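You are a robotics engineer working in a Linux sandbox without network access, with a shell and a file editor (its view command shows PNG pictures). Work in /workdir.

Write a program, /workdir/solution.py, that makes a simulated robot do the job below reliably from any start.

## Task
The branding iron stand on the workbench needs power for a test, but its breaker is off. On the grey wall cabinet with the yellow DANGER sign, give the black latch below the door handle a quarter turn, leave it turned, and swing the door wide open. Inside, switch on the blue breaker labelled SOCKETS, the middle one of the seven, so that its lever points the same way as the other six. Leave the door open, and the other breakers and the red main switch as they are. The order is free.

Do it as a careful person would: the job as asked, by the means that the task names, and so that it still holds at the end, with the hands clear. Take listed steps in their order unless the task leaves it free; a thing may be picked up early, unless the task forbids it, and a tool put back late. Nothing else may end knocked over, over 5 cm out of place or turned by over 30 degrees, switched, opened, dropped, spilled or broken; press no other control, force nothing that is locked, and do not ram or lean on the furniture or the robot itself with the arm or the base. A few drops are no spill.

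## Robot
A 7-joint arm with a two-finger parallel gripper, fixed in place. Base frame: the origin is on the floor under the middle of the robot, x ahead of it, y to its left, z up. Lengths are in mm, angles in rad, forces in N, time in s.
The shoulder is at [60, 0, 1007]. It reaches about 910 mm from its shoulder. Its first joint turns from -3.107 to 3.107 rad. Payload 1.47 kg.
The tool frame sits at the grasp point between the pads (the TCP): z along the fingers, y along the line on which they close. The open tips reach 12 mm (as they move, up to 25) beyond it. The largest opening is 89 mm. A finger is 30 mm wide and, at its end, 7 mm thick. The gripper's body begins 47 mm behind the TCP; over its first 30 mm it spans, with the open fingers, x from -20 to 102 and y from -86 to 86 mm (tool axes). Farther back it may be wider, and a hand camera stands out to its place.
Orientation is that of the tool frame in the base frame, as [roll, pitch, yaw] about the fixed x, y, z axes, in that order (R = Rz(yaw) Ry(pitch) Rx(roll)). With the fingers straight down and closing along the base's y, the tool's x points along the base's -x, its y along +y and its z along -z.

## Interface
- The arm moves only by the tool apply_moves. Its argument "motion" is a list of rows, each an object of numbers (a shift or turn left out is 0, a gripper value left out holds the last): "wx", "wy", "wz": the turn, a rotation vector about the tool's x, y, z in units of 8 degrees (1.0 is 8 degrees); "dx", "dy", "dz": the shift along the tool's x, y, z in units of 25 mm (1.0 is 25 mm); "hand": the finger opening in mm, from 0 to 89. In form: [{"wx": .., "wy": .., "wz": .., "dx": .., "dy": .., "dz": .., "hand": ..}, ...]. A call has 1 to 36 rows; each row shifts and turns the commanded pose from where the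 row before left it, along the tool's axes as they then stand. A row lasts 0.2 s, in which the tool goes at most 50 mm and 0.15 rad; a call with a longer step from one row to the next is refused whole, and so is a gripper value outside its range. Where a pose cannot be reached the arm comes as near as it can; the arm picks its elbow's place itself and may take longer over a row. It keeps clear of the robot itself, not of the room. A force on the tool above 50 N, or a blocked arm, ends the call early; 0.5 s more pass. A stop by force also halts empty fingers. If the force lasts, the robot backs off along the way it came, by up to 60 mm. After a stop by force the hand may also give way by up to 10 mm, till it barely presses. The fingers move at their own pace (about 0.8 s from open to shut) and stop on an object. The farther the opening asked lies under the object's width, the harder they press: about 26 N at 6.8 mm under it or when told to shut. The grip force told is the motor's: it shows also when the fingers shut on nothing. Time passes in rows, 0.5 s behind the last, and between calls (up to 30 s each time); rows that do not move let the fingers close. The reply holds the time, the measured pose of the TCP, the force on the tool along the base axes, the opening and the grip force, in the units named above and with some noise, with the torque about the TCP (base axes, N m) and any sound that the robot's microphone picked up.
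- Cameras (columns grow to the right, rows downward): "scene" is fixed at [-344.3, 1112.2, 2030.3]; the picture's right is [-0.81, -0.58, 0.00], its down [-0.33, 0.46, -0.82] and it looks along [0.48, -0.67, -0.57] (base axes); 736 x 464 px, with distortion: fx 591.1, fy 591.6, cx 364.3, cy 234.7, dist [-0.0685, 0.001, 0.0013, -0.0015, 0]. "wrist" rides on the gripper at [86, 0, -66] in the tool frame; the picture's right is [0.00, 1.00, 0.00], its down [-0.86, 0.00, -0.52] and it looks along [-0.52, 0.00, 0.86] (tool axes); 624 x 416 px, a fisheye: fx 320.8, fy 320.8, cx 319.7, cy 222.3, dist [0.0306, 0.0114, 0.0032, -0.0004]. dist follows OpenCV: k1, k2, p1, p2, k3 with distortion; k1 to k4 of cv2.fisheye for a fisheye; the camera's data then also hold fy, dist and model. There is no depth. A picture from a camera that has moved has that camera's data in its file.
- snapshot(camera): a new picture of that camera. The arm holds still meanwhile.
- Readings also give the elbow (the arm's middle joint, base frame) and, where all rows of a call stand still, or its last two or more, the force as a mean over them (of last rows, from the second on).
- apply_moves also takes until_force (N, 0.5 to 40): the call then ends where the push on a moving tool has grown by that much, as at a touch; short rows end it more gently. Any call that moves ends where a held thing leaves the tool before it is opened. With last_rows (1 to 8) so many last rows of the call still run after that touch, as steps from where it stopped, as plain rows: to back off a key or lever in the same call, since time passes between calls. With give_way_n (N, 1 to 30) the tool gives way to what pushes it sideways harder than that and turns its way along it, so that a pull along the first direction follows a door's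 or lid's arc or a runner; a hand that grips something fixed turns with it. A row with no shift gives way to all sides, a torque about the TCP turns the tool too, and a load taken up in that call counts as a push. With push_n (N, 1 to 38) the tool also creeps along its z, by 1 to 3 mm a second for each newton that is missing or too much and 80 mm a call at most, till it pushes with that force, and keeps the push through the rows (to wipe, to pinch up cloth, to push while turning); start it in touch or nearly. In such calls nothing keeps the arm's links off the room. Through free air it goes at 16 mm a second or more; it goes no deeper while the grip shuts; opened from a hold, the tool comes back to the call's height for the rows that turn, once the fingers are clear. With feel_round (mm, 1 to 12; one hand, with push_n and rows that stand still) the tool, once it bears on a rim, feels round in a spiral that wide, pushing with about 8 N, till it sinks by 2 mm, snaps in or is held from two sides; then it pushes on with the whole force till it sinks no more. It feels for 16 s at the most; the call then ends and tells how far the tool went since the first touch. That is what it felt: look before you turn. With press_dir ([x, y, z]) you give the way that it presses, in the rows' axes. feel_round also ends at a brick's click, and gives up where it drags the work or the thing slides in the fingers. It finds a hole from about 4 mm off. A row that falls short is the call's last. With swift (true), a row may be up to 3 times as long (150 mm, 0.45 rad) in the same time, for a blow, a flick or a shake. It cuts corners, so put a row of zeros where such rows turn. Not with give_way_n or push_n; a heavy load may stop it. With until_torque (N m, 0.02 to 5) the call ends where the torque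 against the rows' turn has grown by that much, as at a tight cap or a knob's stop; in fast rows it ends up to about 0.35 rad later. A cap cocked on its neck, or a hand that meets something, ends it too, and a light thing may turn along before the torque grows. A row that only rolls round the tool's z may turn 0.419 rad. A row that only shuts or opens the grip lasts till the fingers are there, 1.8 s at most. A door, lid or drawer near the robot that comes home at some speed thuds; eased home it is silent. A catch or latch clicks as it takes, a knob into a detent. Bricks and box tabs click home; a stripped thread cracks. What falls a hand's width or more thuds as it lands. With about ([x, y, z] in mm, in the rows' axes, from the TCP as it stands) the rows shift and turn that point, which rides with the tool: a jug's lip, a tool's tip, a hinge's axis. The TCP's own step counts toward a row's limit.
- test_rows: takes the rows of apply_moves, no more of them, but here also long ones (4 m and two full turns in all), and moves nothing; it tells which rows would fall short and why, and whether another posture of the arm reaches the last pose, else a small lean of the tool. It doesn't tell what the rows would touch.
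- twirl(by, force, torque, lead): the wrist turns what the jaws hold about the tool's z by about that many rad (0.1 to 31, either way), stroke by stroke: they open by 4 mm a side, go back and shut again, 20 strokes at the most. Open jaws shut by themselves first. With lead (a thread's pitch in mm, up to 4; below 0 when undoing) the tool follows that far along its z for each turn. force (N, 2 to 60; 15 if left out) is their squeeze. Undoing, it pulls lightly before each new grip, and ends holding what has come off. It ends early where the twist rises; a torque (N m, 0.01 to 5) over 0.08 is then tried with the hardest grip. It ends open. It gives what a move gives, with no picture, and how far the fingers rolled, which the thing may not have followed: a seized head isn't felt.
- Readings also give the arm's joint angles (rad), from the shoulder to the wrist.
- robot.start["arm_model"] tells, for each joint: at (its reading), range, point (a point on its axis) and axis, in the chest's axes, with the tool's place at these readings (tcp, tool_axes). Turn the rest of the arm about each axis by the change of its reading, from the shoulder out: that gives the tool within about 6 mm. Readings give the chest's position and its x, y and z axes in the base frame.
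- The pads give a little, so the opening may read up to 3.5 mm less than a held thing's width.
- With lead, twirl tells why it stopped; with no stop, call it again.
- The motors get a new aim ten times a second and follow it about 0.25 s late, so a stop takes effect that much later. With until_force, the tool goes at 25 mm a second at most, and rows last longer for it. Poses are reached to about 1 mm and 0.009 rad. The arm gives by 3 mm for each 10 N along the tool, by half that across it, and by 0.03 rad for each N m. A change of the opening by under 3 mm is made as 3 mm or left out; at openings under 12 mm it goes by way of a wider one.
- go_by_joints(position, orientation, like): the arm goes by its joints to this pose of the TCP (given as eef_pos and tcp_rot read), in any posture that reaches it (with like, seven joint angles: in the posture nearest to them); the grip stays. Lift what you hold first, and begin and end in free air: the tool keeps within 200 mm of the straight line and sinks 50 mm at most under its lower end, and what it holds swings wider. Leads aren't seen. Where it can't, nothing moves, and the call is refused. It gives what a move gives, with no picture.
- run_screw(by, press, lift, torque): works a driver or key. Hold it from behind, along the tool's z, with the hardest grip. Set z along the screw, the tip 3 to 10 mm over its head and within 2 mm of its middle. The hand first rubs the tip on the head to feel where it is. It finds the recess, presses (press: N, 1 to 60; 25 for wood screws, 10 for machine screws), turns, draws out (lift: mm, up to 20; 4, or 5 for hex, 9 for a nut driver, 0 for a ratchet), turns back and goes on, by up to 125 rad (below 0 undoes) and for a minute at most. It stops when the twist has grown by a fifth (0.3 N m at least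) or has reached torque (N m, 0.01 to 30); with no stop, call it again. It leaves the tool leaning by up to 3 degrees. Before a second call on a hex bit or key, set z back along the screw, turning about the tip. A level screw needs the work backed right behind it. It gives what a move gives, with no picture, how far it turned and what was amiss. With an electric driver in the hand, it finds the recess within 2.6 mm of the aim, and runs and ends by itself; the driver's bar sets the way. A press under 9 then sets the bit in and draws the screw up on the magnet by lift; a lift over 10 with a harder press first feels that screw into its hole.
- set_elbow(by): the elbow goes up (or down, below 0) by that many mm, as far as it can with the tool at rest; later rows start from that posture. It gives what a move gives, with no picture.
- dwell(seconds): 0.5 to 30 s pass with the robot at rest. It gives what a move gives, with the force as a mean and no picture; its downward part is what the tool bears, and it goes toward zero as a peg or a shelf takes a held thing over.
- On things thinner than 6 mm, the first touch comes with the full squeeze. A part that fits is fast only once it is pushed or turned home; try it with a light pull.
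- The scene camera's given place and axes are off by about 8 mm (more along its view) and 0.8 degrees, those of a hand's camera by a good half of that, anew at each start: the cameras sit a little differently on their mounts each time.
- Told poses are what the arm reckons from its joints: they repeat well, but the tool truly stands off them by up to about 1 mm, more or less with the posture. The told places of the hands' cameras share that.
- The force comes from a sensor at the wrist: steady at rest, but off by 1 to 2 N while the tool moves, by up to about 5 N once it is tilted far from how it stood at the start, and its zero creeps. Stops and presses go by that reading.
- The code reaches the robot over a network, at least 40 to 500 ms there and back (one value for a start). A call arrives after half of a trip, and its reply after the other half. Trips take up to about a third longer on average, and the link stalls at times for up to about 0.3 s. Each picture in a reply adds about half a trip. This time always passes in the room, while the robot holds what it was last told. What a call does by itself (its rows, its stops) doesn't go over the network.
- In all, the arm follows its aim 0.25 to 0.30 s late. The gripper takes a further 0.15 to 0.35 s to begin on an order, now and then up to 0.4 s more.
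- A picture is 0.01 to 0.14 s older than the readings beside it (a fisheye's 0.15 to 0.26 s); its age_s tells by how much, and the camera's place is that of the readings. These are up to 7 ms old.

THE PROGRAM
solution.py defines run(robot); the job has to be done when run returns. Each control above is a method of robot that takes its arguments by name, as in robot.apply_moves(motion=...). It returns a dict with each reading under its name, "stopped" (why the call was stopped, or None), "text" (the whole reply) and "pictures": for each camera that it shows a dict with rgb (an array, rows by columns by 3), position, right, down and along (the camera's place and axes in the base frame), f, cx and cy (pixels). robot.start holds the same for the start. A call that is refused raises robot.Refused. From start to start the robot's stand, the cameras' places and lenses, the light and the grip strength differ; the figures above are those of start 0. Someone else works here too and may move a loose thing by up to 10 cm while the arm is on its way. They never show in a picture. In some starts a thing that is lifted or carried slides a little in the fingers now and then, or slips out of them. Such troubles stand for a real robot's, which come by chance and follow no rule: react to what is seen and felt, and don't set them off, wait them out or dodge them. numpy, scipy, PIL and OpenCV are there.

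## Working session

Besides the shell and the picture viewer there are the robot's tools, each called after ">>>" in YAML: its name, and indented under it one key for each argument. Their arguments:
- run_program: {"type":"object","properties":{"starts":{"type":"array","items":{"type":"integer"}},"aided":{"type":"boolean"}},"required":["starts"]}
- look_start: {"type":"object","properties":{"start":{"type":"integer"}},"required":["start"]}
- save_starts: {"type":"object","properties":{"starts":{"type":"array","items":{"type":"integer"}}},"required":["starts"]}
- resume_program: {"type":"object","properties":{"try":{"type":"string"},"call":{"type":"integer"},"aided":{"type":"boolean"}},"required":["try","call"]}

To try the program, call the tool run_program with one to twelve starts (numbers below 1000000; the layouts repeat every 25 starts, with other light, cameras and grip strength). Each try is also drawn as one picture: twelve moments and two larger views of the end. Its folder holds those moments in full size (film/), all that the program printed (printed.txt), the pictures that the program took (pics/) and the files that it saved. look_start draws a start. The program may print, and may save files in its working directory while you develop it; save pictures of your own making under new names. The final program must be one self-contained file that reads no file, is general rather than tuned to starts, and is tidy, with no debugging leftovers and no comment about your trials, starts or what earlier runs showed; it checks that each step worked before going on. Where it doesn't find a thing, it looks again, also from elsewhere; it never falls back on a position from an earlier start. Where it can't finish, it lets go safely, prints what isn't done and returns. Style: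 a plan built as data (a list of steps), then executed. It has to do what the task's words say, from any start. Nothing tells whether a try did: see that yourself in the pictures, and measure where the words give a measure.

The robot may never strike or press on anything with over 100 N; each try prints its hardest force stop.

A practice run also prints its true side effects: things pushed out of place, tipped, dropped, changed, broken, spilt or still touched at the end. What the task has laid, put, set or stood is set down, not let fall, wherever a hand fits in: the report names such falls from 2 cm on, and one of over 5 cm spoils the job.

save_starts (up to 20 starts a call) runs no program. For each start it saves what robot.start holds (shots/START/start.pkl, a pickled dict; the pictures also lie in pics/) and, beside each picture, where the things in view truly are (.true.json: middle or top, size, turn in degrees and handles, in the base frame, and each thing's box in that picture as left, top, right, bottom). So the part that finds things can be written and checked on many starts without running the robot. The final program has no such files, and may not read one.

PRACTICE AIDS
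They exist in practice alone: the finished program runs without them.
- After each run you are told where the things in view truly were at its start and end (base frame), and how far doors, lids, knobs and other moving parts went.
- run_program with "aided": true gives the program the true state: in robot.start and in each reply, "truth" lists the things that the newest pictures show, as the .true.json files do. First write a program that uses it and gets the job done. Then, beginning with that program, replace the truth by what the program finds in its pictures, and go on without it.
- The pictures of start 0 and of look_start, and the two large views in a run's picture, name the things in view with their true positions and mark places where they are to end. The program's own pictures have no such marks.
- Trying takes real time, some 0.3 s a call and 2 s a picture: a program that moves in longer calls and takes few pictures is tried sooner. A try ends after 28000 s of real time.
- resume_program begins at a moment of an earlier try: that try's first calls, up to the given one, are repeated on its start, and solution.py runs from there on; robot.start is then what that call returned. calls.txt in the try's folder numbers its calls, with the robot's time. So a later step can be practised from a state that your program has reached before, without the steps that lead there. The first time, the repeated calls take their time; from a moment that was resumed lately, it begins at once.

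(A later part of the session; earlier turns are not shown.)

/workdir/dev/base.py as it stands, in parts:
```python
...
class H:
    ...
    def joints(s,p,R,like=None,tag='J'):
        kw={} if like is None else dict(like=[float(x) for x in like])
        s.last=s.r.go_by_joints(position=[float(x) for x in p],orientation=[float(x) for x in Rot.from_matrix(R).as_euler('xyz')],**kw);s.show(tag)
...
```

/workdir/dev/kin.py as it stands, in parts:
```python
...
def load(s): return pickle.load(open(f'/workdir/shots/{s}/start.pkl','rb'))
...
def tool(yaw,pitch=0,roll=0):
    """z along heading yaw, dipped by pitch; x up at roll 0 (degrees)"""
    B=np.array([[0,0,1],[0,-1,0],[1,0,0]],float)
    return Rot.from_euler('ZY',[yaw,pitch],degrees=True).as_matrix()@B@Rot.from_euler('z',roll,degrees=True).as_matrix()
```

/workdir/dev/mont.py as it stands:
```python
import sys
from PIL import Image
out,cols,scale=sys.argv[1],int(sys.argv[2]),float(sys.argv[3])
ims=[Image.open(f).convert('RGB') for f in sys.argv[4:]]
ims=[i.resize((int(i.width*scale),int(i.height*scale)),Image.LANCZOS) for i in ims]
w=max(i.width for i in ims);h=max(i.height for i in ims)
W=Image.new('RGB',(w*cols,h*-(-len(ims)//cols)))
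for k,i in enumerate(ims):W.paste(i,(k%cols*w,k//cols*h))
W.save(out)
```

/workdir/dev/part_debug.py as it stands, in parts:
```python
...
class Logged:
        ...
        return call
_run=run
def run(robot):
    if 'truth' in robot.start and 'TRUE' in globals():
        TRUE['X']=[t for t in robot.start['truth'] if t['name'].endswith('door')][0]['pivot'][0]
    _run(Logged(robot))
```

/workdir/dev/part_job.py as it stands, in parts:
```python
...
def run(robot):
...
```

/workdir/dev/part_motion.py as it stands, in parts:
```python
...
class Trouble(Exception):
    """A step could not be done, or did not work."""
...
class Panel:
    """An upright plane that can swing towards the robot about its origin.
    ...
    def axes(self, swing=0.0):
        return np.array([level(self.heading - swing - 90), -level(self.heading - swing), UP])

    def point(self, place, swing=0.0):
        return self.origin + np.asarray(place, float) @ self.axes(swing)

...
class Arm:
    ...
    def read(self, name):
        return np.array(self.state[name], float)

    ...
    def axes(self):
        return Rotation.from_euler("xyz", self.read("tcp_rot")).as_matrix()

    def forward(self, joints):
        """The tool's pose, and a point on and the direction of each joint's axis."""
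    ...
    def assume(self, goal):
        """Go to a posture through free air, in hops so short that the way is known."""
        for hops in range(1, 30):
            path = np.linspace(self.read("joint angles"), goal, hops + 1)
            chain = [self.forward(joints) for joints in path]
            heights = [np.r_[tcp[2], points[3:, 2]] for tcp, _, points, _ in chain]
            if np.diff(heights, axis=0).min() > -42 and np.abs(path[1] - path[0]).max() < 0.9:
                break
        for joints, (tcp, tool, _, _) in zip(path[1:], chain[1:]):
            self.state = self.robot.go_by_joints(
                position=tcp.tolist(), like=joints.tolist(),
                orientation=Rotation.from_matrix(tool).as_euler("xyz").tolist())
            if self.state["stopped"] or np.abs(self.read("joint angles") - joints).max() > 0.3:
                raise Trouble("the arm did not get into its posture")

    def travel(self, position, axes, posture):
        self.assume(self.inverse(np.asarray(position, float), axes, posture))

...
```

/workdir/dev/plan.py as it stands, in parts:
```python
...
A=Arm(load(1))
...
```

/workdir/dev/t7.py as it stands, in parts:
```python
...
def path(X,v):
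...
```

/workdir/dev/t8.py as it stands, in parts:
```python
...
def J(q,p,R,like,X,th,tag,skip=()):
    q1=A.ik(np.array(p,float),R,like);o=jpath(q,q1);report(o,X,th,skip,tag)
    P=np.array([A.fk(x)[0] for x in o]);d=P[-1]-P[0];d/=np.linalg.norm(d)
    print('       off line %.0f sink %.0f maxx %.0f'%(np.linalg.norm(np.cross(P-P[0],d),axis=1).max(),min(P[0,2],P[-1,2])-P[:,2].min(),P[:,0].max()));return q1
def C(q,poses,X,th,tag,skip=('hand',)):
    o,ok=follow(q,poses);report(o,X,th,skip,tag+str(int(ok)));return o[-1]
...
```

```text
  . 166.0 n 29 [158.5, 591.0, 1340.6] z [-0.24  0.93 -0.26] roll -0.1 F [1.1, 1.4, 1.3] T [-0.23, -0.02, 0.21] w 0.0 17.9 q [ 1.92 -0.2  -0.53  1.77  0.93  0.48 -1.09]  []
  . 173.9 n 36 [167.9, 640.4, 1339.7] z [-0.24  0.93 -0.26] roll -0.1 F [1.3, 1.4, 1.3] T [-0.22, 0.0, 0.22] w 0.0 17.5 q [ 1.89  0.01 -0.59  1.57  1.09  0.57 -1.16]  []
  . 181.9 n 36 [176.7, 692.9, 1337.9] z [-0.25  0.93 -0.26] roll -0.1 F [1.1, 1.3, 1.4] T [-0.23, -0.01, 0.2] w 0.0 17.9 q [ 1.84  0.25 -0.67  1.32  1.25  0.7  -1.16]  []
  . 187.9 n 36 [184.3, 727.2, 1337.3] z [-0.25  0.93 -0.26] roll -0.1 F [1.0, 0.8, 1.2] T [-0.23, -0.02, 0.18] w 0.0 17.6 q [ 1.73  0.41 -0.64  1.13  1.31  0.77 -1.12] stopped in row 26: the force on the tool changed b []
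   drag 0.1414213562373093 True 109.7850801418974
  . 190.0 n 6 [177.4, 577.9, 1339.5] z [-0.17  0.95 -0.25] roll 0.1 F [1.2, 1.4, 1.2] T [-0.22, 0.01, 0.22] w 0.0 18.1 q [ 1.94 -0.26 -0.54  1.83  0.85  0.39 -1.03]  []
== find the seven breakers
Could not find the seven breakers: the arm did not get into its posture

start 12: the program ran to its end; ended at 186 s after 97 calls; force stops 0; side effects: none; picture: runs/015_start12/film.png
truly, at the start (base frame, mm): distribution board door latch middle [596.0, 98.0, 1150.0], turned to -0.0 degrees (shut 0.0, open 90.0); distribution board door middle [630.0, 349.0, 1300.0], turned to 0.0 degrees (shut 0.0, open 110.0); distribution board main switch middle [667.0, -10.0, 1305.0], turned to 90.0 degrees (shut 0.0, open 90.0)
truly, at the end (base frame, mm): distribution board door middle [355.0, 719.0, 1300.0], turned to 110.0 degrees (shut 0.0, open 110.0); sockets breaker middle [698.0, 350.0, 1287.0], turned to -30.0 degrees (shut -30.0, open 30.0); machines breaker middle [698.0, 420.0, 1303.0], turned to 30.0 degrees (shut -30.0, open 30.0); air breaker middle [698.0, 490.0, 1303.0], turned to 30.0 degrees (shut -30.0, open 30.0); lights breaker middle [698.0, 280.0, 1303.0], turned to 30.0 degrees (shut -30.0, open 30.0); crane breaker middle [698.0, 560.0, 1303.0], turned to 30.0 degrees (shut -30.0, open 30.0); door breaker middle [698.0, 210.0, 1303.0], turned to 30.0 degrees (shut -30.0, open 30.0); heat breaker middle [698.0, 140.0, 1303.0], turned to 30.0 degrees (shut -30.0, open 30.0)
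truly, parts that move: distribution board door latch turns from 0 (shut) to 90 (open) degrees: -0 at the start, -0 to 90 on the way, 90 at the end; distribution board door turns from 0 (shut) to 110 (open) degrees: 0 at the start, 0 to 110 on the way, 110 at the end; distribution board main switch turns from 0 (shut) to 90 (open) degrees: 90 at the start, 90 to 90 on the way, 90 at the end; sockets breaker turns from -30 (shut) to 30 (open) degrees: -30 at the start, -30 to -30 on the way, -30 at the end; machines breaker turns from -30 (shut) to 30 (open) degrees: 30 at the start, 30 to 30 on the way, 30 at the end; air breaker turns from -30 (shut) to 30 (open) degrees: 30 at the start, 30 to 30 on the way, 30 at the end; lights breaker turns from -30 (shut) to 30 (open) degrees: 30 at the start, 30 to 30 on the way, 30 at the end; crane breaker turns from -30 (shut) to 30 (open) degrees: 30 at the start, 30 to 30 on the way, 30 at the end
0.39 -0.88 -0.06  2.45  0.39  0.35 -0.46]  []
  . 110.4 n 7 [420.0, 140.5, 1302.0] z [ 0.83  0.47 -0.31] roll -0.2 F [1.1, 0.4, 0.7] T [0.65, -0.15, 0.08] w 11.6 24.2 q [ 0.37 -0.96 -0.02  2.48  0.39  0.4  -0.42]  []
  . 112.4 n 7 [394.6, 151.5, 1302.0] z [ 0.82  0.48 -0.31] roll -0.1 F [-0.6, -3.4, -0.4] T [0.7, 0.0, 0.05] w 11.9 24.1 q [ 0.35 -1.03  0.03  2.51  0.39  0.44 -0.38]  []
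  . 113.6 n 3 [385.4, 156.1, 1302.1] z [ 0.82  0.48 -0.31] roll 0.1 F [0.3, -1.7, -0.6] T [0.92, -0.01, 0.07] w 11.9 24.2 q [ 0.35 -1.06  0.05  2.52  0.39  0.45 -0.36]  []
  . 114.8 n 1 [385.5, 156.1, 1302.3] z [ 0.82  0.48 -0.32] roll 1.4 F [0.2, -1.2, -0.5] T [0.09, -0.11, 0.21] w 29.6 0.0 q [ 0.35 -1.05  0.04  2.51  0.37  0.47 -0.38]  []
  . 116.9 n 2 [354.5, 137.6, 1314.2] z [ 0.82  0.48 -0.32] roll 1.4 F [0.2, -1.3, -0.7] T [0.11, -0.14, 0.21] w 29.6 0.0 q [ 0.33 -1.17  0.02  2.5   0.35  0.59 -0.36]  []
== swing the door wide open
  . 120.9 n 4 [330.3, 57.7, 1299.0] z [ 0.68  0.67 -0.3 ] roll 0.1 F [0.8, -0.9, -0.6] T [0.12, -0.08, 0.24] w 29.6 0.1 q [ 0.5  -1.33 -0.34  2.5   0.31  0.83 -0.65]  []
  . 122.3 n 1 [330.3, 57.7, 1298.9] z [ 0.68  0.67 -0.3 ] roll 0.1 F [0.6, -0.9, -0.8] T [0.13, -0.11, 0.21] w 0.0 19.3 q [ 0.5  -1.33 -0.34  2.5   0.31  0.84 -0.65]  []
  . 134.0 n 15 [495.2, 141.7, 1340.4] z [-0.17  0.95 -0.26] roll -0.1 F [1.2, -0.4, -0.6] T [0.14, 0.04, 0.23] w 0.0 19.6 q [ 1.89 -0.91 -1.18  1.45  0.3   1.41 -1.12]  []
  . 158.4 n 29 [209.2, 589.3, 1341.5] z [-0.24  0.94 -0.26] roll -0.1 F [1.4, -0.2, -0.4] T [0.11, 0.05, 0.26] w 0.0 19.5 q [ 2.   -0.16 -0.73  1.7   1.01  0.6  -1.18]  []
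  . 166.4 n 36 [216.6, 639.5, 1340.2] z [-0.24  0.94 -0.25] roll -0.1 F [1.4, -0.4, -0.4] T [0.12, 0.06, 0.27] w 0.0 19.4 q [ 1.93  0.09 -0.79  1.49  1.22  0.73 -1.24]  []
  . 174.2 n 36 [225.8, 691.4, 1338.8] z [-0.25  0.93 -0.26] roll -0.0 F [1.6, -0.3, -0.6] T [0.13, 0.06, 0.29] w 0.0 19.3 q [ 1.81  0.35 -0.83  1.23  1.4   0.87 -1.21]  []
  . 180.2 n 36 [233.7, 727.6, 1337.3] z [-0.25  0.93 -0.26] roll -0.0 F [1.4, -0.7, -1.0] T [0.19, 0.07, 0.27] w 0.0 19.0 q [ 1.66  0.52 -0.79  1.01  1.47  0.92 -1.14] stopped in row 27: the force on the tool changed b []
   drag 0.22360679774997894 True 109.81972312836876
  . 182.0 n 6 [226.6, 578.9, 1338.6] z [-0.17  0.95 -0.26] roll -0.3 F [0.9, 0.4, -1.5] T [0.2, 0.06, 0.26] w 0.0 19.3 q [ 2.03 -0.21 -0.74  1.75  0.92  0.5  -1.12]  []
== find the seven breakers
Could not find the seven breakers: the arm did not get into its posture

start 18: the program ran to its end; ended at 184 s after 92 calls; force stops 0; side effects: none; picture: runs/015_start18/film.png
truly, at the start (base frame, mm): distribution board door latch middle [546.0, 98.0, 1150.0], turned to -0.0 degrees (shut 0.0, open 90.0); distribution board door middle [580.0, 349.0, 1300.0], turned to 0.0 degrees (shut 0.0, open 110.0); distribution board main switch middle [617.0, -10.0, 1305.0], turned to 90.0 degrees (shut 0.0, open 90.0)
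truly, at the end (base frame, mm): distribution board door middle [305.0, 719.0, 1300.0], turned to 110.0 degrees (shut 0.0, open 110.0); sockets breaker middle [648.0, 350.0, 1287.0], turned to -30.0 degrees (shut -30.0, open 30.0); machines breaker middle [648.0, 420.0, 1303.0], turned to 30.0 degrees (shut -30.0, open 30.0); air breaker middle [648.0, 490.0, 1303.0], turned to 30.0 degrees (shut -30.0, open 30.0); lights breaker middle [648.0, 280.0, 1303.0], turned to 30.0 degrees (shut -30.0, open 30.0); crane breaker middle [648.0, 560.0, 1303.0], turned to 30.0 degrees (shut -30.0, open 30.0); door breaker middle [648.0, 210.0, 1303.0], turned to 30.0 degrees (shut -30.0, open 30.0); heat breaker middle [648.0, 140.0, 1303.0], turned to 30.0 degrees (shut -30.0, open 30.0)
truly, parts that move: distribution board door latch turns from 0 (shut) to 90 (open) degrees: -0 at the start, -0 to 90 on the way, 90 at the end; distribution board door turns from 0 (shut) to 110 (open) degrees: 0 at the start, 0 to 110 on the way, 110 at the end; distribution board main switch turns from 0 (shut) to 90 (open) degrees: 90 at the start, 90 to 90 on the way, 90 at the end; sockets breaker turns from -30 (shut) to 30 (open) degrees: -30 at the start, -30 to -30 on the way, -30 at the end; machines breaker turns from -30 (shut) to 30 (open) degrees: 30 at the start, 30 to 30 on the way, 30 at the end; air breaker turns from -30 (shut) to 30 (open) degrees: 30 at the start, 30 to 30 on the way, 30 at the end; lights breaker turns from -30 (shut) to 30 (open) degrees: 30 at the start, 30 to 30 on the way, 30 at the end; crane breaker turns from -30 (shut) to 30 (open) degrees: 30 at the start, 30 to 30 on the way, 30 at the end
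 q [ 0.34 -1.06 -0.    2.52  0.37  0.44 -0.39]  []
  . 107.6 n 7 [370.0, 141.1, 1302.1] z [ 0.83  0.46 -0.31] roll -0.2 F [0.0, -0.9, -0.1] T [0.65, 0.03, -0.06] w 11.5 25.3 q [ 0.32 -1.13  0.04  2.54  0.37  0.51 -0.34]  []
  . 109.6 n 7 [345.0, 152.0, 1302.2] z [ 0.82  0.48 -0.31] roll -0.2 F [0.3, -0.1, -0.1] T [0.69, 0.07, -0.03] w 11.5 25.3 q [ 0.32 -1.21  0.08  2.56  0.38  0.56 -0.31]  []
  . 110.8 n 3 [336.2, 156.3, 1302.2] z [ 0.82  0.49 -0.31] roll -0.2 F [1.1, 1.8, 0.0] T [0.73, 0.03, -0.01] w 11.5 25.2 q [ 0.32 -1.23  0.09  2.57  0.38  0.57 -0.3 ]  []
  . 112.2 n 1 [335.8, 156.4, 1302.0] z [ 0.82  0.49 -0.31] roll 0.9 F [0.2, -0.1, -0.3] T [0.11, -0.06, 0.08] w 30.2 0.1 q [ 0.32 -1.23  0.09  2.56  0.37  0.58 -0.3 ]  []
  . 114.4 n 2 [304.2, 137.3, 1313.8] z [ 0.82  0.48 -0.31] roll 0.9 F [0.1, 0.0, -0.1] T [0.09, -0.04, 0.06] w 30.2 0.1 q [ 0.31 -1.34  0.06  2.54  0.34  0.71 -0.29]  []
== swing the door wide open
  . 118.4 n 4 [282.1, 57.3, 1300.0] z [ 0.67  0.67 -0.31] roll 0.1 F [0.1, 0.3, 0.1] T [0.05, -0.02, 0.04] w 30.2 0.0 q [ 0.47 -1.47 -0.29  2.51  0.28  0.96 -0.56]  []
  . 119.8 n 1 [282.2, 57.3, 1300.0] z [ 0.67  0.67 -0.31] roll 0.1 F [-0.1, 0.2, -0.1] T [0.07, -0.04, 0.04] w 0.0 18.0 q [ 0.47 -1.47 -0.29  2.51  0.28  0.96 -0.56]  []
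  . 131.5 n 15 [445.1, 141.9, 1340.7] z [-0.16  0.95 -0.26] roll 0.3 F [-0.1, -0.1, 0.3] T [-0.03, -0.06, 0.04] w 0.0 18.9 q [ 1.71 -0.97 -1.02  1.66  0.31  1.34 -1.09]  []
  . 155.9 n 29 [158.8, 589.9, 1342.8] z [-0.25  0.94 -0.25] roll -0.4 F [-0.2, 0.1, 0.1] T [-0.01, -0.05, 0.03] w 0.0 18.3 q [ 1.93 -0.2  -0.54  1.77  0.94  0.48 -1.09]  []
  . 163.8 n 36 [166.9, 639.4, 1339.2] z [-0.24  0.93 -0.26] roll 0.2 F [-0.1, 0.1, 0.1] T [0.0, -0.05, 0.03] w 0.0 17.9 q [ 1.9   0.   -0.6   1.58  1.08  0.57 -1.16]  []
  . 171.6 n 36 [176.1, 691.7, 1337.8] z [-0.25  0.93 -0.26] roll 0.1 F [-0.1, 0.1, 0.0] T [0.0, -0.04, 0.04] w 0.0 18.0 q [ 1.79  0.24 -0.6   1.33  1.22  0.69 -1.16]  []
  . 177.6 n 36 [184.3, 727.7, 1335.8] z [-0.25  0.93 -0.26] roll 0.1 F [0.0, 0.1, 0.1] T [0.0, -0.04, 0.06] w 0.0 18.2 q [ 1.73  0.41 -0.64  1.13  1.3   0.76 -1.12] stopped in row 27: the force on the tool changed b []
   drag 0.14142135623730953 True 109.8545810440818
  . 179.8 n 7 [177.0, 577.8, 1341.1] z [-0.18  0.95 -0.25] roll -0.1 F [0.0, 0.1, 0.0] T [0.01, -0.03, 0.05] w 0.0 17.8 q [ 1.94 -0.25 -0.54  1.83  0.84  0.4  -1.02]  []
== find the seven breakers
Could not find the seven breakers: the arm did not get into its posture
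```

```bash
cd /workdir; tail -4 runs/015_start2/calls.txt; tail -3 runs/015_start6/calls.txt; ls runs/015_start2/film | tail -4; cd dev; cat > t12.py <<'EOF'
from t8 import *
import warnings; warnings.filterwarnings('ignore')
for X,q in ((572,[1.89,-0.25,-0.5,1.83,0.85,0.4,-1.02]),(622,[2.03,-0.22,-0.74,1.76,0.9,0.49,-1.12]),(522,[1.831,-0.271,-0.34,1.888,0.773,0.314,-0.902])):
    print(X)
    q=np.array(q)
    q1=J(q,(X-150,420,1340),tool(25,0),[.9,0,0,1.7,1.3,-.4,-1.3],X,110,'look3')
    for x in np.linspace(q,q1,6):
        f=A.fk(x);print('    ',x,f[0],f[2][3],f[2][5])
    q=C(q,[((X-150,420,1340),tool(25,0))],X,110,'cart',())
    q=C(q,[((X-120,400,1340),tool(0))],X,110,'v1',())
    q=C(q,[((X-120,300,1340),tool(0))],X,110,'v2',())
    q=C(q,[((X-50,350,1300),tool(0))],X,110,'v3',())
    q=C(q,[((X-10,343,1245),tool(15,-5)),((X+50,343,1245),tool(15,-5)),((X+50,343,1300),tool(15,-5))],X,110,'flip',())
EOF
python3 t12.py
```

```text
89 185.7 s apply_moves
90 187.1 s go_by_joints
91 188.5 s go_by_joints
92 189.9 s go_by_joints
95 193.0 s go_by_joints
96 194.4 s go_by_joints
97 195.8 s go_by_joints
08_110s.png
09_124s.png
10_178s.png
11_190s.png
572
look3    lim 0.79 self 124 fore-cam env 84 sh-bench [ 1.09 -0.02  0.21  1.74  1.44 -0.87 -1.37] [  71.9    46.1  1300.83]
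       off line 65 sink 0 maxx 422
     [ 1.89 -0.25 -0.5   1.83  0.85  0.4  -1.02] [ 177.95  576.55 1341.25] [  92.55  -18.7  1302.32] [ 157.63  320.34 1365.99]
     [ 1.73 -0.2  -0.36  1.81  0.97  0.15 -1.09] [ 231.64  575.51 1370.63] [  79.84   -8.11 1303.92] [ 150.29  330.56 1363.76]
     [ 1.57 -0.16 -0.22  1.79  1.09 -0.11 -1.16] [ 287.88  558.16 1384.98] [  71.22    4.78 1304.44] [ 147.28  343.36 1357.49]
     [ 1.41 -0.11 -0.08  1.78  1.21 -0.36 -1.23] [ 342.04  525.15 1383.59] [  67.02   18.85 1304.  ] [ 149.06  357.31 1348.18]
     [ 1.25 -0.06  0.07  1.76  1.32 -0.62 -1.3 ] [ 388.63  478.1  1367.56] [  67.3    32.99 1302.75] [ 155.69  371.01 1336.91]
     [ 1.09 -0.02  0.21  1.74  1.44 -0.87 -1.37] [ 422.  420. 1340.] [  71.9    46.1  1300.83] [ 166.88  383.21 1324.8 ]
cart1    lim 0.99 self 166 fore-cam env -56 elbow-mast [-0.42 -0.78  1.06  2.13  0.44 -0.09  0.21] [ -92.28  117.34 1234.28]
v11      lim 0.79 self 168 fore-cam env -79 elbow-mast [-0.84 -1.23  1.06  1.92  0.47  0.39  0.55] [ -85.59  229.29 1128.63]
v21      lim 0.79 self 164 sh-fore env -75 elbow-mast [-0.66 -1.15  0.95  2.2   0.47  0.2   0.38] [-116.04  189.09 1154.8 ]
v31      lim 0.88 self 164 sh-fore env -79 elbow-mast [-0.92 -1.12  1.18  2.04  0.5   0.12  0.49] [ -56.51  231.04 1154.  ]
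flip1    lim 0.91 self 148 fore-cam env -47 upper-mast [-1.26 -0.59  1.58  1.94  0.24 -0.42  0.37] [  59.    171.98 1249.87]
622
look3    lim 0.90 self 130 fore-cam env 86 sh-mast [ 1.04  0.04  0.14  1.68  1.41 -0.76 -1.36] [  85.46   58.57 1297.72]
       off line 63 sink 0 maxx 472
     [ 2.03 -0.22 -0.74  1.76  0.9   0.49 -1.12] [ 229.48  576.47 1338.35] [ 103.23   -7.87 1301.43] [ 204.35  321.37 1369.35]
     [ 1.83 -0.17 -0.56  1.74  1.    0.24 -1.17] [ 281.61  573.   1369.09] [  88.35    2.04 1303.33] [ 194.31  330.01 1369.98]
     [ 1.63 -0.12 -0.39  1.73  1.1  -0.01 -1.21] [ 335.38  555.32 1384.19] [  78.74   15.46 1303.69] [ 190.    342.89 1364.07]
     [ 1.44 -0.06 -0.21  1.71  1.2  -0.26 -1.26] [ 388.01  523.41 1383.26] [  75.06   30.59 1302.71] [ 192.41  357.57 1353.18]
     [ 1.24 -0.01 -0.03  1.7   1.31 -0.51 -1.31] [ 435.29  477.72 1367.55] [  77.43   45.55 1300.64] [ 201.61  371.65 1339.11]
     [ 1.04  0.04  0.14  1.68  1.41 -0.76 -1.36] [ 472.    420.   1339.99] [  85.46   58.57 1297.72] [ 216.97  383.01 1323.81]
cart1    lim 1.02 self 164 fore-cam env -50 elbow-mast [-0.57 -0.64  1.19  2.03  0.53 -0.15  0.06] [ -48.52  127.57 1253.07]
v11      lim 0.82 self 166 fore-cam env -55 elbow-mast [-1.   -1.21  1.12  1.82  0.59  0.35  0.46] [ -44.83  248.37 1132.99]
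v21      lim 0.82 self 174 sh-fore env -63 elbow-mast [-0.82 -1.07  1.04  2.1   0.61  0.14  0.26] [ -74.73  209.09 1170.41]
v31      lim 0.95 self 173 fore-cam env -63 elbow-mast [-1.1  -1.08  1.27  1.91  0.63  0.09  0.37] [ -10.18  245.71 1159.47]
flip1    lim 0.95 self 148 fore-cam env -17 upper-mast [-1.56 -0.57  1.85  1.76  0.27 -0.41  0.29] [ 109.49  169.65 1246.43]
522
look3    lim 0.68 self 119 fore-cam env 77 fore-head [ 1.13 -0.05  0.28  1.78  1.48 -0.98 -1.38] [  61.57   37.54 1302.29]
       off line 71 sink 0 maxx 372
     [ 1.83 -0.27 -0.34  1.89  0.77  0.31 -0.9 ] [ 126.55  577.18 1340.45] [  84.73  -25.36 1302.59] [ 113.39  319.98 1358.78]
     [ 1.69 -0.23 -0.22  1.87  0.91  0.05 -1.  ] [ 179.63  577.81 1373.6 ] [  73.02  -14.78 1304.05] [ 106.82  330.7  1356.37]
     [ 1.55 -0.18 -0.09  1.84  1.06 -0.2  -1.09] [ 237.27  560.86 1389.94] [  64.71   -2.41 1304.65] [ 103.65  343.36 1351.12]
     [ 1.41 -0.14  0.03  1.82  1.2  -0.46 -1.19] [ 293.18  527.2  1388.41] [  60.01   10.97 1304.49] [ 104.22  357.   1343.77]
     [ 1.27 -0.1   0.15  1.8   1.34 -0.72 -1.29] [ 340.32  479.02 1370.43] [  59.     24.55 1303.67] [ 108.64  370.64 1335.11]
     [ 1.13 -0.05  0.28  1.78  1.48 -0.98 -1.38] [ 372.  420. 1340.] [  61.57   37.54 1302.29] [ 116.79  383.41 1325.95]
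cart1    lim 0.93 self 162 sh-fore env -66 fore-mast [-0.29 -0.91  0.97  2.2   0.37 -0.01  0.34] [-130.63  102.91 1211.2 ]
v11      lim 0.75 self 163 sh-fore env -66 fore-mast [-0.69 -1.27  1.    1.98  0.35  0.45  0.63] [-121.09  206.92 1120.9 ]
v21      lim 0.75 self 156 sh-fore env -55 elbow-mast [-0.51 -1.24  0.87  2.27  0.35  0.29  0.47] [-151.95  165.   1135.29]
v31      lim 0.79 self 156 sh-fore env -78 elbow-mast [-0.75 -1.17  1.09  2.15  0.38  0.18  0.58] [ -99.03  211.72 1142.88]
flip1    lim 0.82 self 133 sh-fore env -80 elbow-mast [-0.99 -0.67  1.34  2.09  0.21 -0.4   0.45] [   8.12  171.68 1244.51]
```

View /workdir/runs/015_start2/film.png

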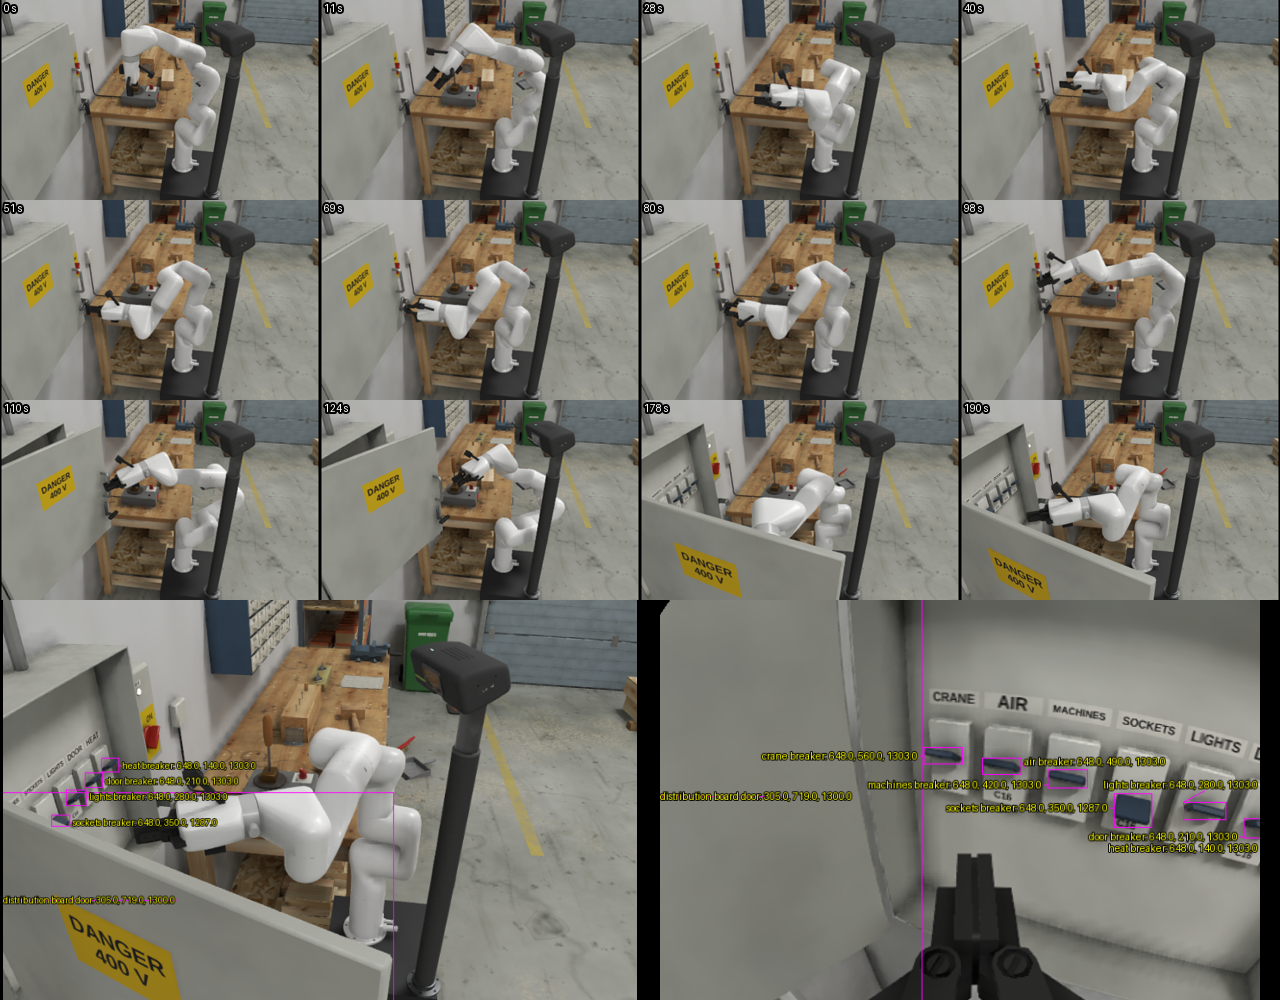

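```bash
cd /workdir/dev; python3 - <<'EOF'
s=open('part_motion.py').read()
old=s[s.index("        for joints, (tcp, tool, _, _) in zip(path[1:], chain[1:]):"):s.index("    def travel(")]
new='''        for joints, (tcp, tool, points, _) in zip(path[1:], chain[1:]):
            self.state = self.robot.go_by_joints(
                position=tcp.tolist(), like=joints.tolist(),
                orientation=Rotation.from_matrix(tool).as_euler("xyz").tolist())
            astray = np.linalg.norm(self.forward(self.read("joint angles"))[2] - points, axis=1).max()
            if self.state["stopped"] or astray > 50:
                raise Trouble("the arm did not get into its posture")

'''
s=s.replace(old,new);open('part_motion.py','w').write(s)
d=open('part_debug.py').read()
d=d.replace("_run=run\n","""import builtins
_LOG=[]
def print(*a):
    line=' '.join(str(x) for x in a);_LOG.append(line)
    if not line.startswith(('  ','==')): builtins.print(line)
_run=run
""").replace("    _run(Logged(robot))","    try: _run(Logged(robot))\n    finally: open('log.txt','w').write('\\n'.join(_LOG)+'\\n')")
open('part_debug.py','w').write(d)
EOF
cd ..; ls runs/015_start0/pics | grep png | tr '\n' ' '; python3 dev/mont.py /tmp/m1.png 3 0.75 $(for s in 0 2 4 5 6 7 8 9 10 11 12 18; do ls runs/015_start$s/pics/*wrist.png | sed -n 2p; done); cat runs/015_start0/pics/000_wrist.json
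```

```text
000_scene.png 000_wrist.png 030_wrist.png 033_wrist.png 037_wrist.png 044_wrist.png 047_wrist.png 051_wrist.png 083_wrist.png 124_wrist.png 127_wrist.png 131_wrist.png 158_wrist.png 161_wrist.png {"position": [240.5, 3.3, 1296.1], "right": [-0.0013, 1.0, 0.0006], "down": [0.8562, 0.0008, 0.5165], "along": [0.5165, 0.0013, -0.8562], "f": 320.8, "cx": 319.7, "cy": 222.3, "fy": 320.8, "dist": [0.0306, 0.0114, 0.0032, -0.0004], "model": "fisheye", "age_s": 0.259}
```

View /tmp/m1.png

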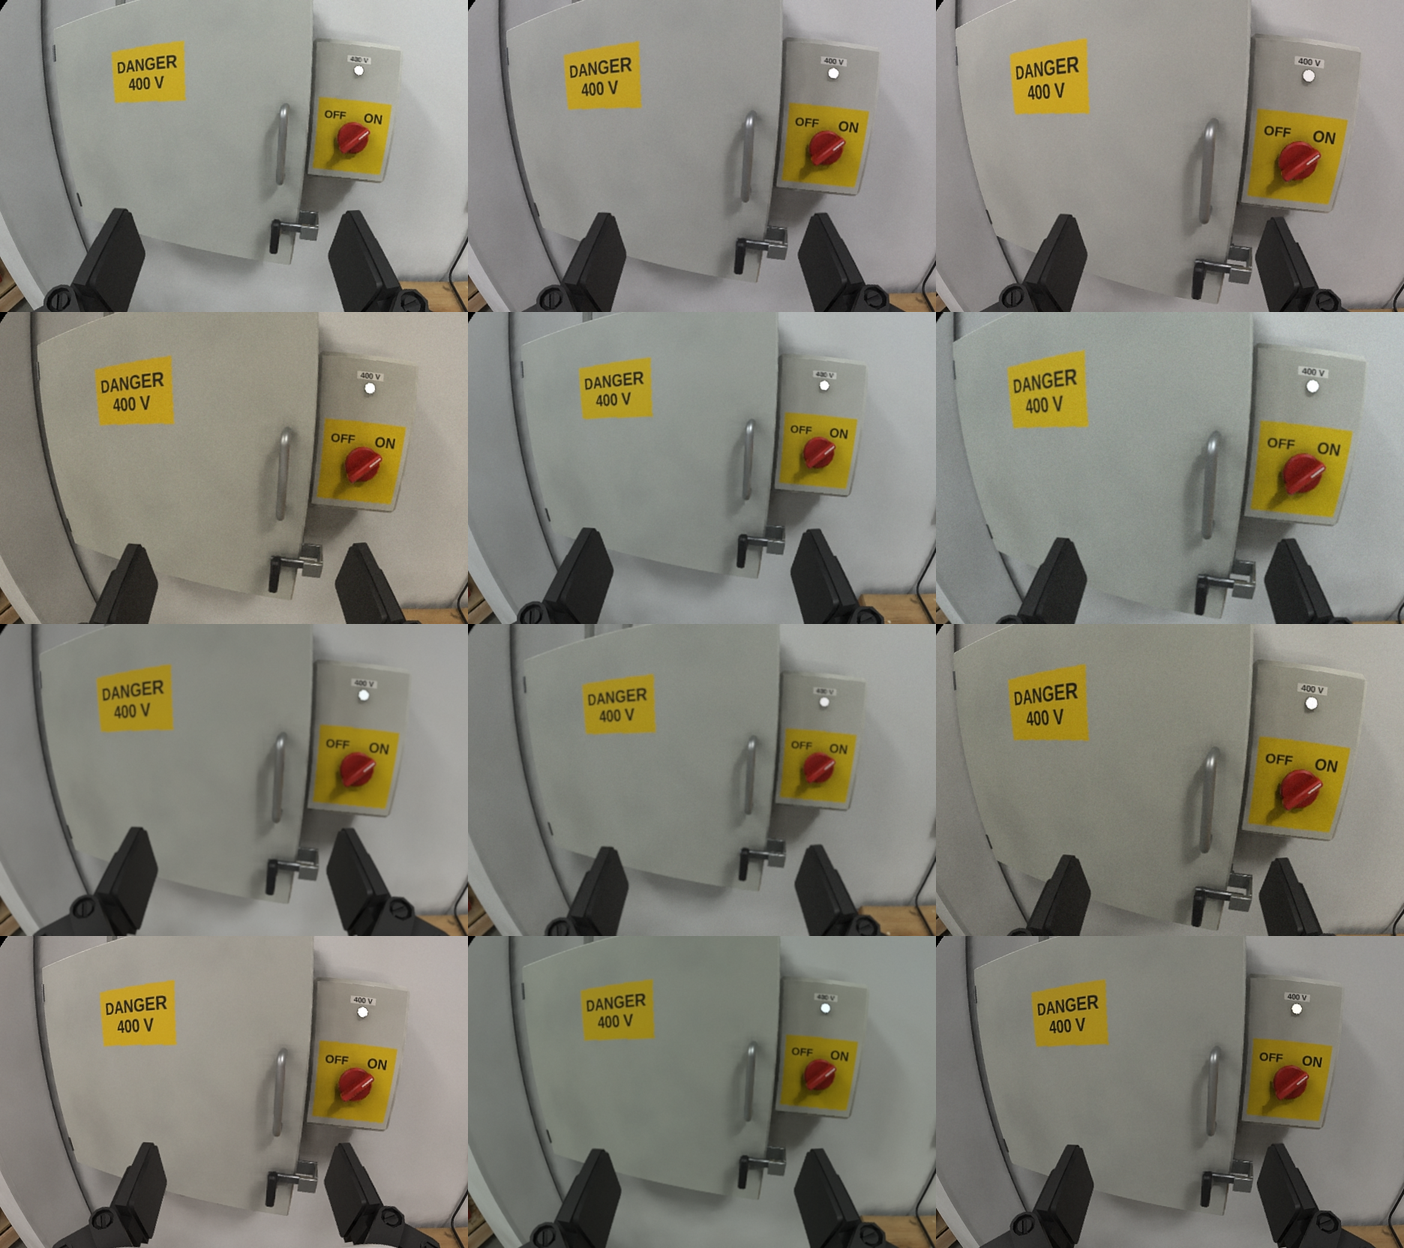

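```bash
cd /workdir/dev; cat > part_see.py <<'EOF'

# ------------------------------------------------------------------ pictures

class View:
    """A picture of the wrist camera, scaled so that the cabinet's grey is about one."""

    def __init__(self, picture, shift):
        rgb = cv2.GaussianBlur(np.asarray(picture["rgb"], np.float32), (0, 0), 0.8)
        self.rgb = rgb / np.median(rgb, axis=(0, 1))
        self.grey = self.rgb.mean(axis=2)
        self.position = np.array(picture["position"], float) + shift
        self.axes = np.array([picture["right"], picture["down"], picture["along"]], float)
        self.matrix = np.array([[picture["f"], 0, picture["cx"]],
                                [0, picture["fy"], picture["cy"]], [0, 0, 1]], float)
        self.distortion = np.array(picture["dist"], float)

    def rays(self, pixels):
        """Unit directions, in the base frame, of pixels given as (column, row)."""
        flat = cv2.fisheye.undistortPoints(np.array(pixels, float).reshape(-1, 1, 2),
                                           self.matrix, self.distortion)[:, 0]
        rays = np.c_[flat, np.ones(len(flat))] @ self.axes
        return rays / np.linalg.norm(rays, axis=1, keepdims=True)

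    def sample(self, image, points):
        """An image's values where points appear in it; NaN for those out of view."""
        local = (points.reshape(-1, 3) - self.position) @ self.axes.T
        flat = local[:, :2] / np.maximum(local[:, 2:], 1e-3)
        pixels = cv2.fisheye.distortPoints(flat[:, None], self.matrix, self.distortion)[:, 0]
        values = ndimage.map_coordinates(image, pixels.T[::-1], order=1, cval=np.nan, output=float)
        return values.reshape(points.shape[:-1])


def grid(rights, outs, heights):
    return np.stack(np.meshgrid(rights, outs, heights, indexing="ij"), axis=-1).astype(float)
EOF
cat > data.py <<'EOF'
import json,glob,re,os,numpy as np,cv2
from PIL import Image
np.set_printoptions(precision=1,suppress=True,linewidth=200)
def code():
    g={};exec(open('/workdir/dev/part_motion.py').read()+open('/workdir/dev/part_see.py').read(),g);return g
def pics(run):
    out=[]
    for f in sorted(glob.glob(f'{run}/pics/*_wrist.png'))[1:]:
        c=json.load(open(f[:-3]+'json'));c['rgb']=np.array(Image.open(f).convert('RGB'));c['file']=f;out.append(c)
    return out
def XOF(run):
    s=int(run.split('start')[1])%25
    t=json.load(open(f'/workdir/shots/{s}/pics/000_scene.true.json'));t=t if isinstance(t,list) else t['things']
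    return [x for x in t if x['name'].endswith('door')][0]['pivot'][0]
def runs(*pref): return [r for p in pref for r in sorted(glob.glob(f'/workdir/runs/{p}_start*'),key=lambda r:int(r.split('start')[1]))]
EOF
cat > v1.py <<'EOF'
from data import *
from kin import load,Rot
globals().update(code())
for s in range(25):
    st=load(s);c=st['pictures']['wrist'];R=Rot.from_euler('xyz',st['tcp_rot']).as_matrix()
    print(s,R.T@(np.array(c['position'])-st['eef_pos']),(R.T@c['along']*100),(R.T@c['right']*100),c['f'],c['cx'],c['cy'],c['model'],c['rgb'].shape)
rows=[]
for r in runs('015')[:6]:
    X=XOF(r);d=Panel((X,630),0);row=[]
    for c in pics(r)[:3]:
        v=View(c,0);P=d.point(grid(np.arange(-150,700,2),[0],np.arange(1600,1000,-2))[:,0].transpose(1,0,2))
        row.append(np.nan_to_num(v.sample(v.grey,P)))
    rows.append(np.hstack(row))
cv2.imwrite('/tmp/m1.png',np.clip(np.vstack(rows[:4])*150,0,255).astype(np.uint8))
EOF
python3 v1.py
```

```text
0 [ 86.6  -0.9 -66.8] [-51.6   0.2  85.6] [  0.2 100.   -0.1] 320.8 319.7 222.3 fisheye (416, 624, 3)
1 [ 86.3   0.5 -67. ] [-51.6  -0.   85.7] [ -0.1 100.   -0. ] 320.8 319.7 222.3 fisheye (416, 624, 3)
2 [ 86.3  -1.2 -66.7] [-51.7  -0.   85.6] [  0. 100.   0.] 320.8 319.7 222.3 fisheye (416, 624, 3)
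3 [ 85.4   0.  -66.6] [-51.7   0.1  85.6] [ -0.  100.   -0.1] 320.8 319.7 222.3 fisheye (416, 624, 3)
4 [ 85.6   0.8 -66.8] [-51.8   0.   85.6] [  0. 100.   0.] 320.8 319.7 222.3 fisheye (416, 624, 3)
5 [ 85.4  -0.1 -66.9] [-51.7   0.   85.6] [  0. 100.  -0.] 320.8 319.7 222.3 fisheye (416, 624, 3)
6 [ 87.4   0.2 -66.7] [-51.8  -0.2  85.5] [ -0.1 100.    0.2] 320.8 319.7 222.3 fisheye (416, 624, 3)
7 [ 87.1  -0.4 -66.9] [-51.7  -0.1  85.6] [  0.1 100.    0.2] 320.8 319.7 222.3 fisheye (416, 624, 3)
8 [ 86.4   1.1 -66.6] [-51.7   0.   85.6] [ -0. 100.  -0.] 320.8 319.7 222.3 fisheye (416, 624, 3)
9 [ 85.6   0.1 -66.7] [-51.8   0.   85.6] [  0.1 100.    0. ] 320.8 319.7 222.3 fisheye (416, 624, 3)
10 [ 86.8  -0.7 -66.6] [-51.6  -0.2  85.7] [ -0.3 100.    0.1] 320.8 319.7 222.3 fisheye (416, 624, 3)
11 [ 85.3   0.2 -67. ] [-51.6  -0.   85.7] [ -0.2 100.   -0.1] 320.8 319.7 222.3 fisheye (416, 624, 3)
12 [ 87.    0.2 -66.5] [-51.6  -0.1  85.7] [  0.  100.    0.1] 320.8 319.7 222.3 fisheye (416, 624, 3)
13 [ 86.    0.4 -66.7] [-51.7  -0.   85.6] [ -0. 100.   0.] 320.8 319.7 222.3 fisheye (416, 624, 3)
14 [ 85.8  -0.7 -66.6] [-51.7  -0.1  85.6] [ -0.  100.    0.1] 320.8 319.7 222.3 fisheye (416, 624, 3)
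15 [ 87.4  -0.1 -66.6] [-51.7  -0.1  85.6] [ -0.  100.    0.1] 320.8 319.7 222.3 fisheye (416, 624, 3)
16 [ 87.6  -0.1 -66.7] [-51.7  -0.   85.6] [ -0.1 100.   -0. ] 320.8 319.7 222.3 fisheye (416, 624, 3)
17 [ 87.4  -1.  -67. ] [-51.8   0.2  85.6] [  0.2 100.   -0. ] 320.8 319.7 222.3 fisheye (416, 624, 3)
18 [ 87.3  -0.9 -66.7] [-51.7   0.1  85.6] [  0.1 100.    0. ] 320.8 319.7 222.3 fisheye (416, 624, 3)
19 [ 86.6   1.  -66.6] [-51.7   0.1  85.6] [  0.1 100.   -0. ] 320.8 319.7 222.3 fisheye (416, 624, 3)
20 [ 86.2   0.8 -66.6] [-51.8   0.1  85.5] [ -0.  100.   -0.1] 320.8 319.7 222.3 fisheye (416, 624, 3)
21 [ 87.6   0.3 -66.8] [-51.8   0.1  85.5] [  0.2 100.   -0. ] 320.8 319.7 222.3 fisheye (416, 624, 3)
22 [ 86.    0.9 -66.7] [-51.7   0.   85.6] [  0.1 100.    0. ] 320.8 319.7 222.3 fisheye (416, 624, 3)
23 [ 87.1  -1.1 -66.7] [-51.7   0.1  85.6] [ -0.  100.   -0.1] 320.8 319.7 222.3 fisheye (416, 624, 3)
24 [ 85.5   0.2 -66.8] [-51.7   0.1  85.6] [  0.2 100.    0. ] 320.8 319.7 222.3 fisheye (416, 624, 3)
```

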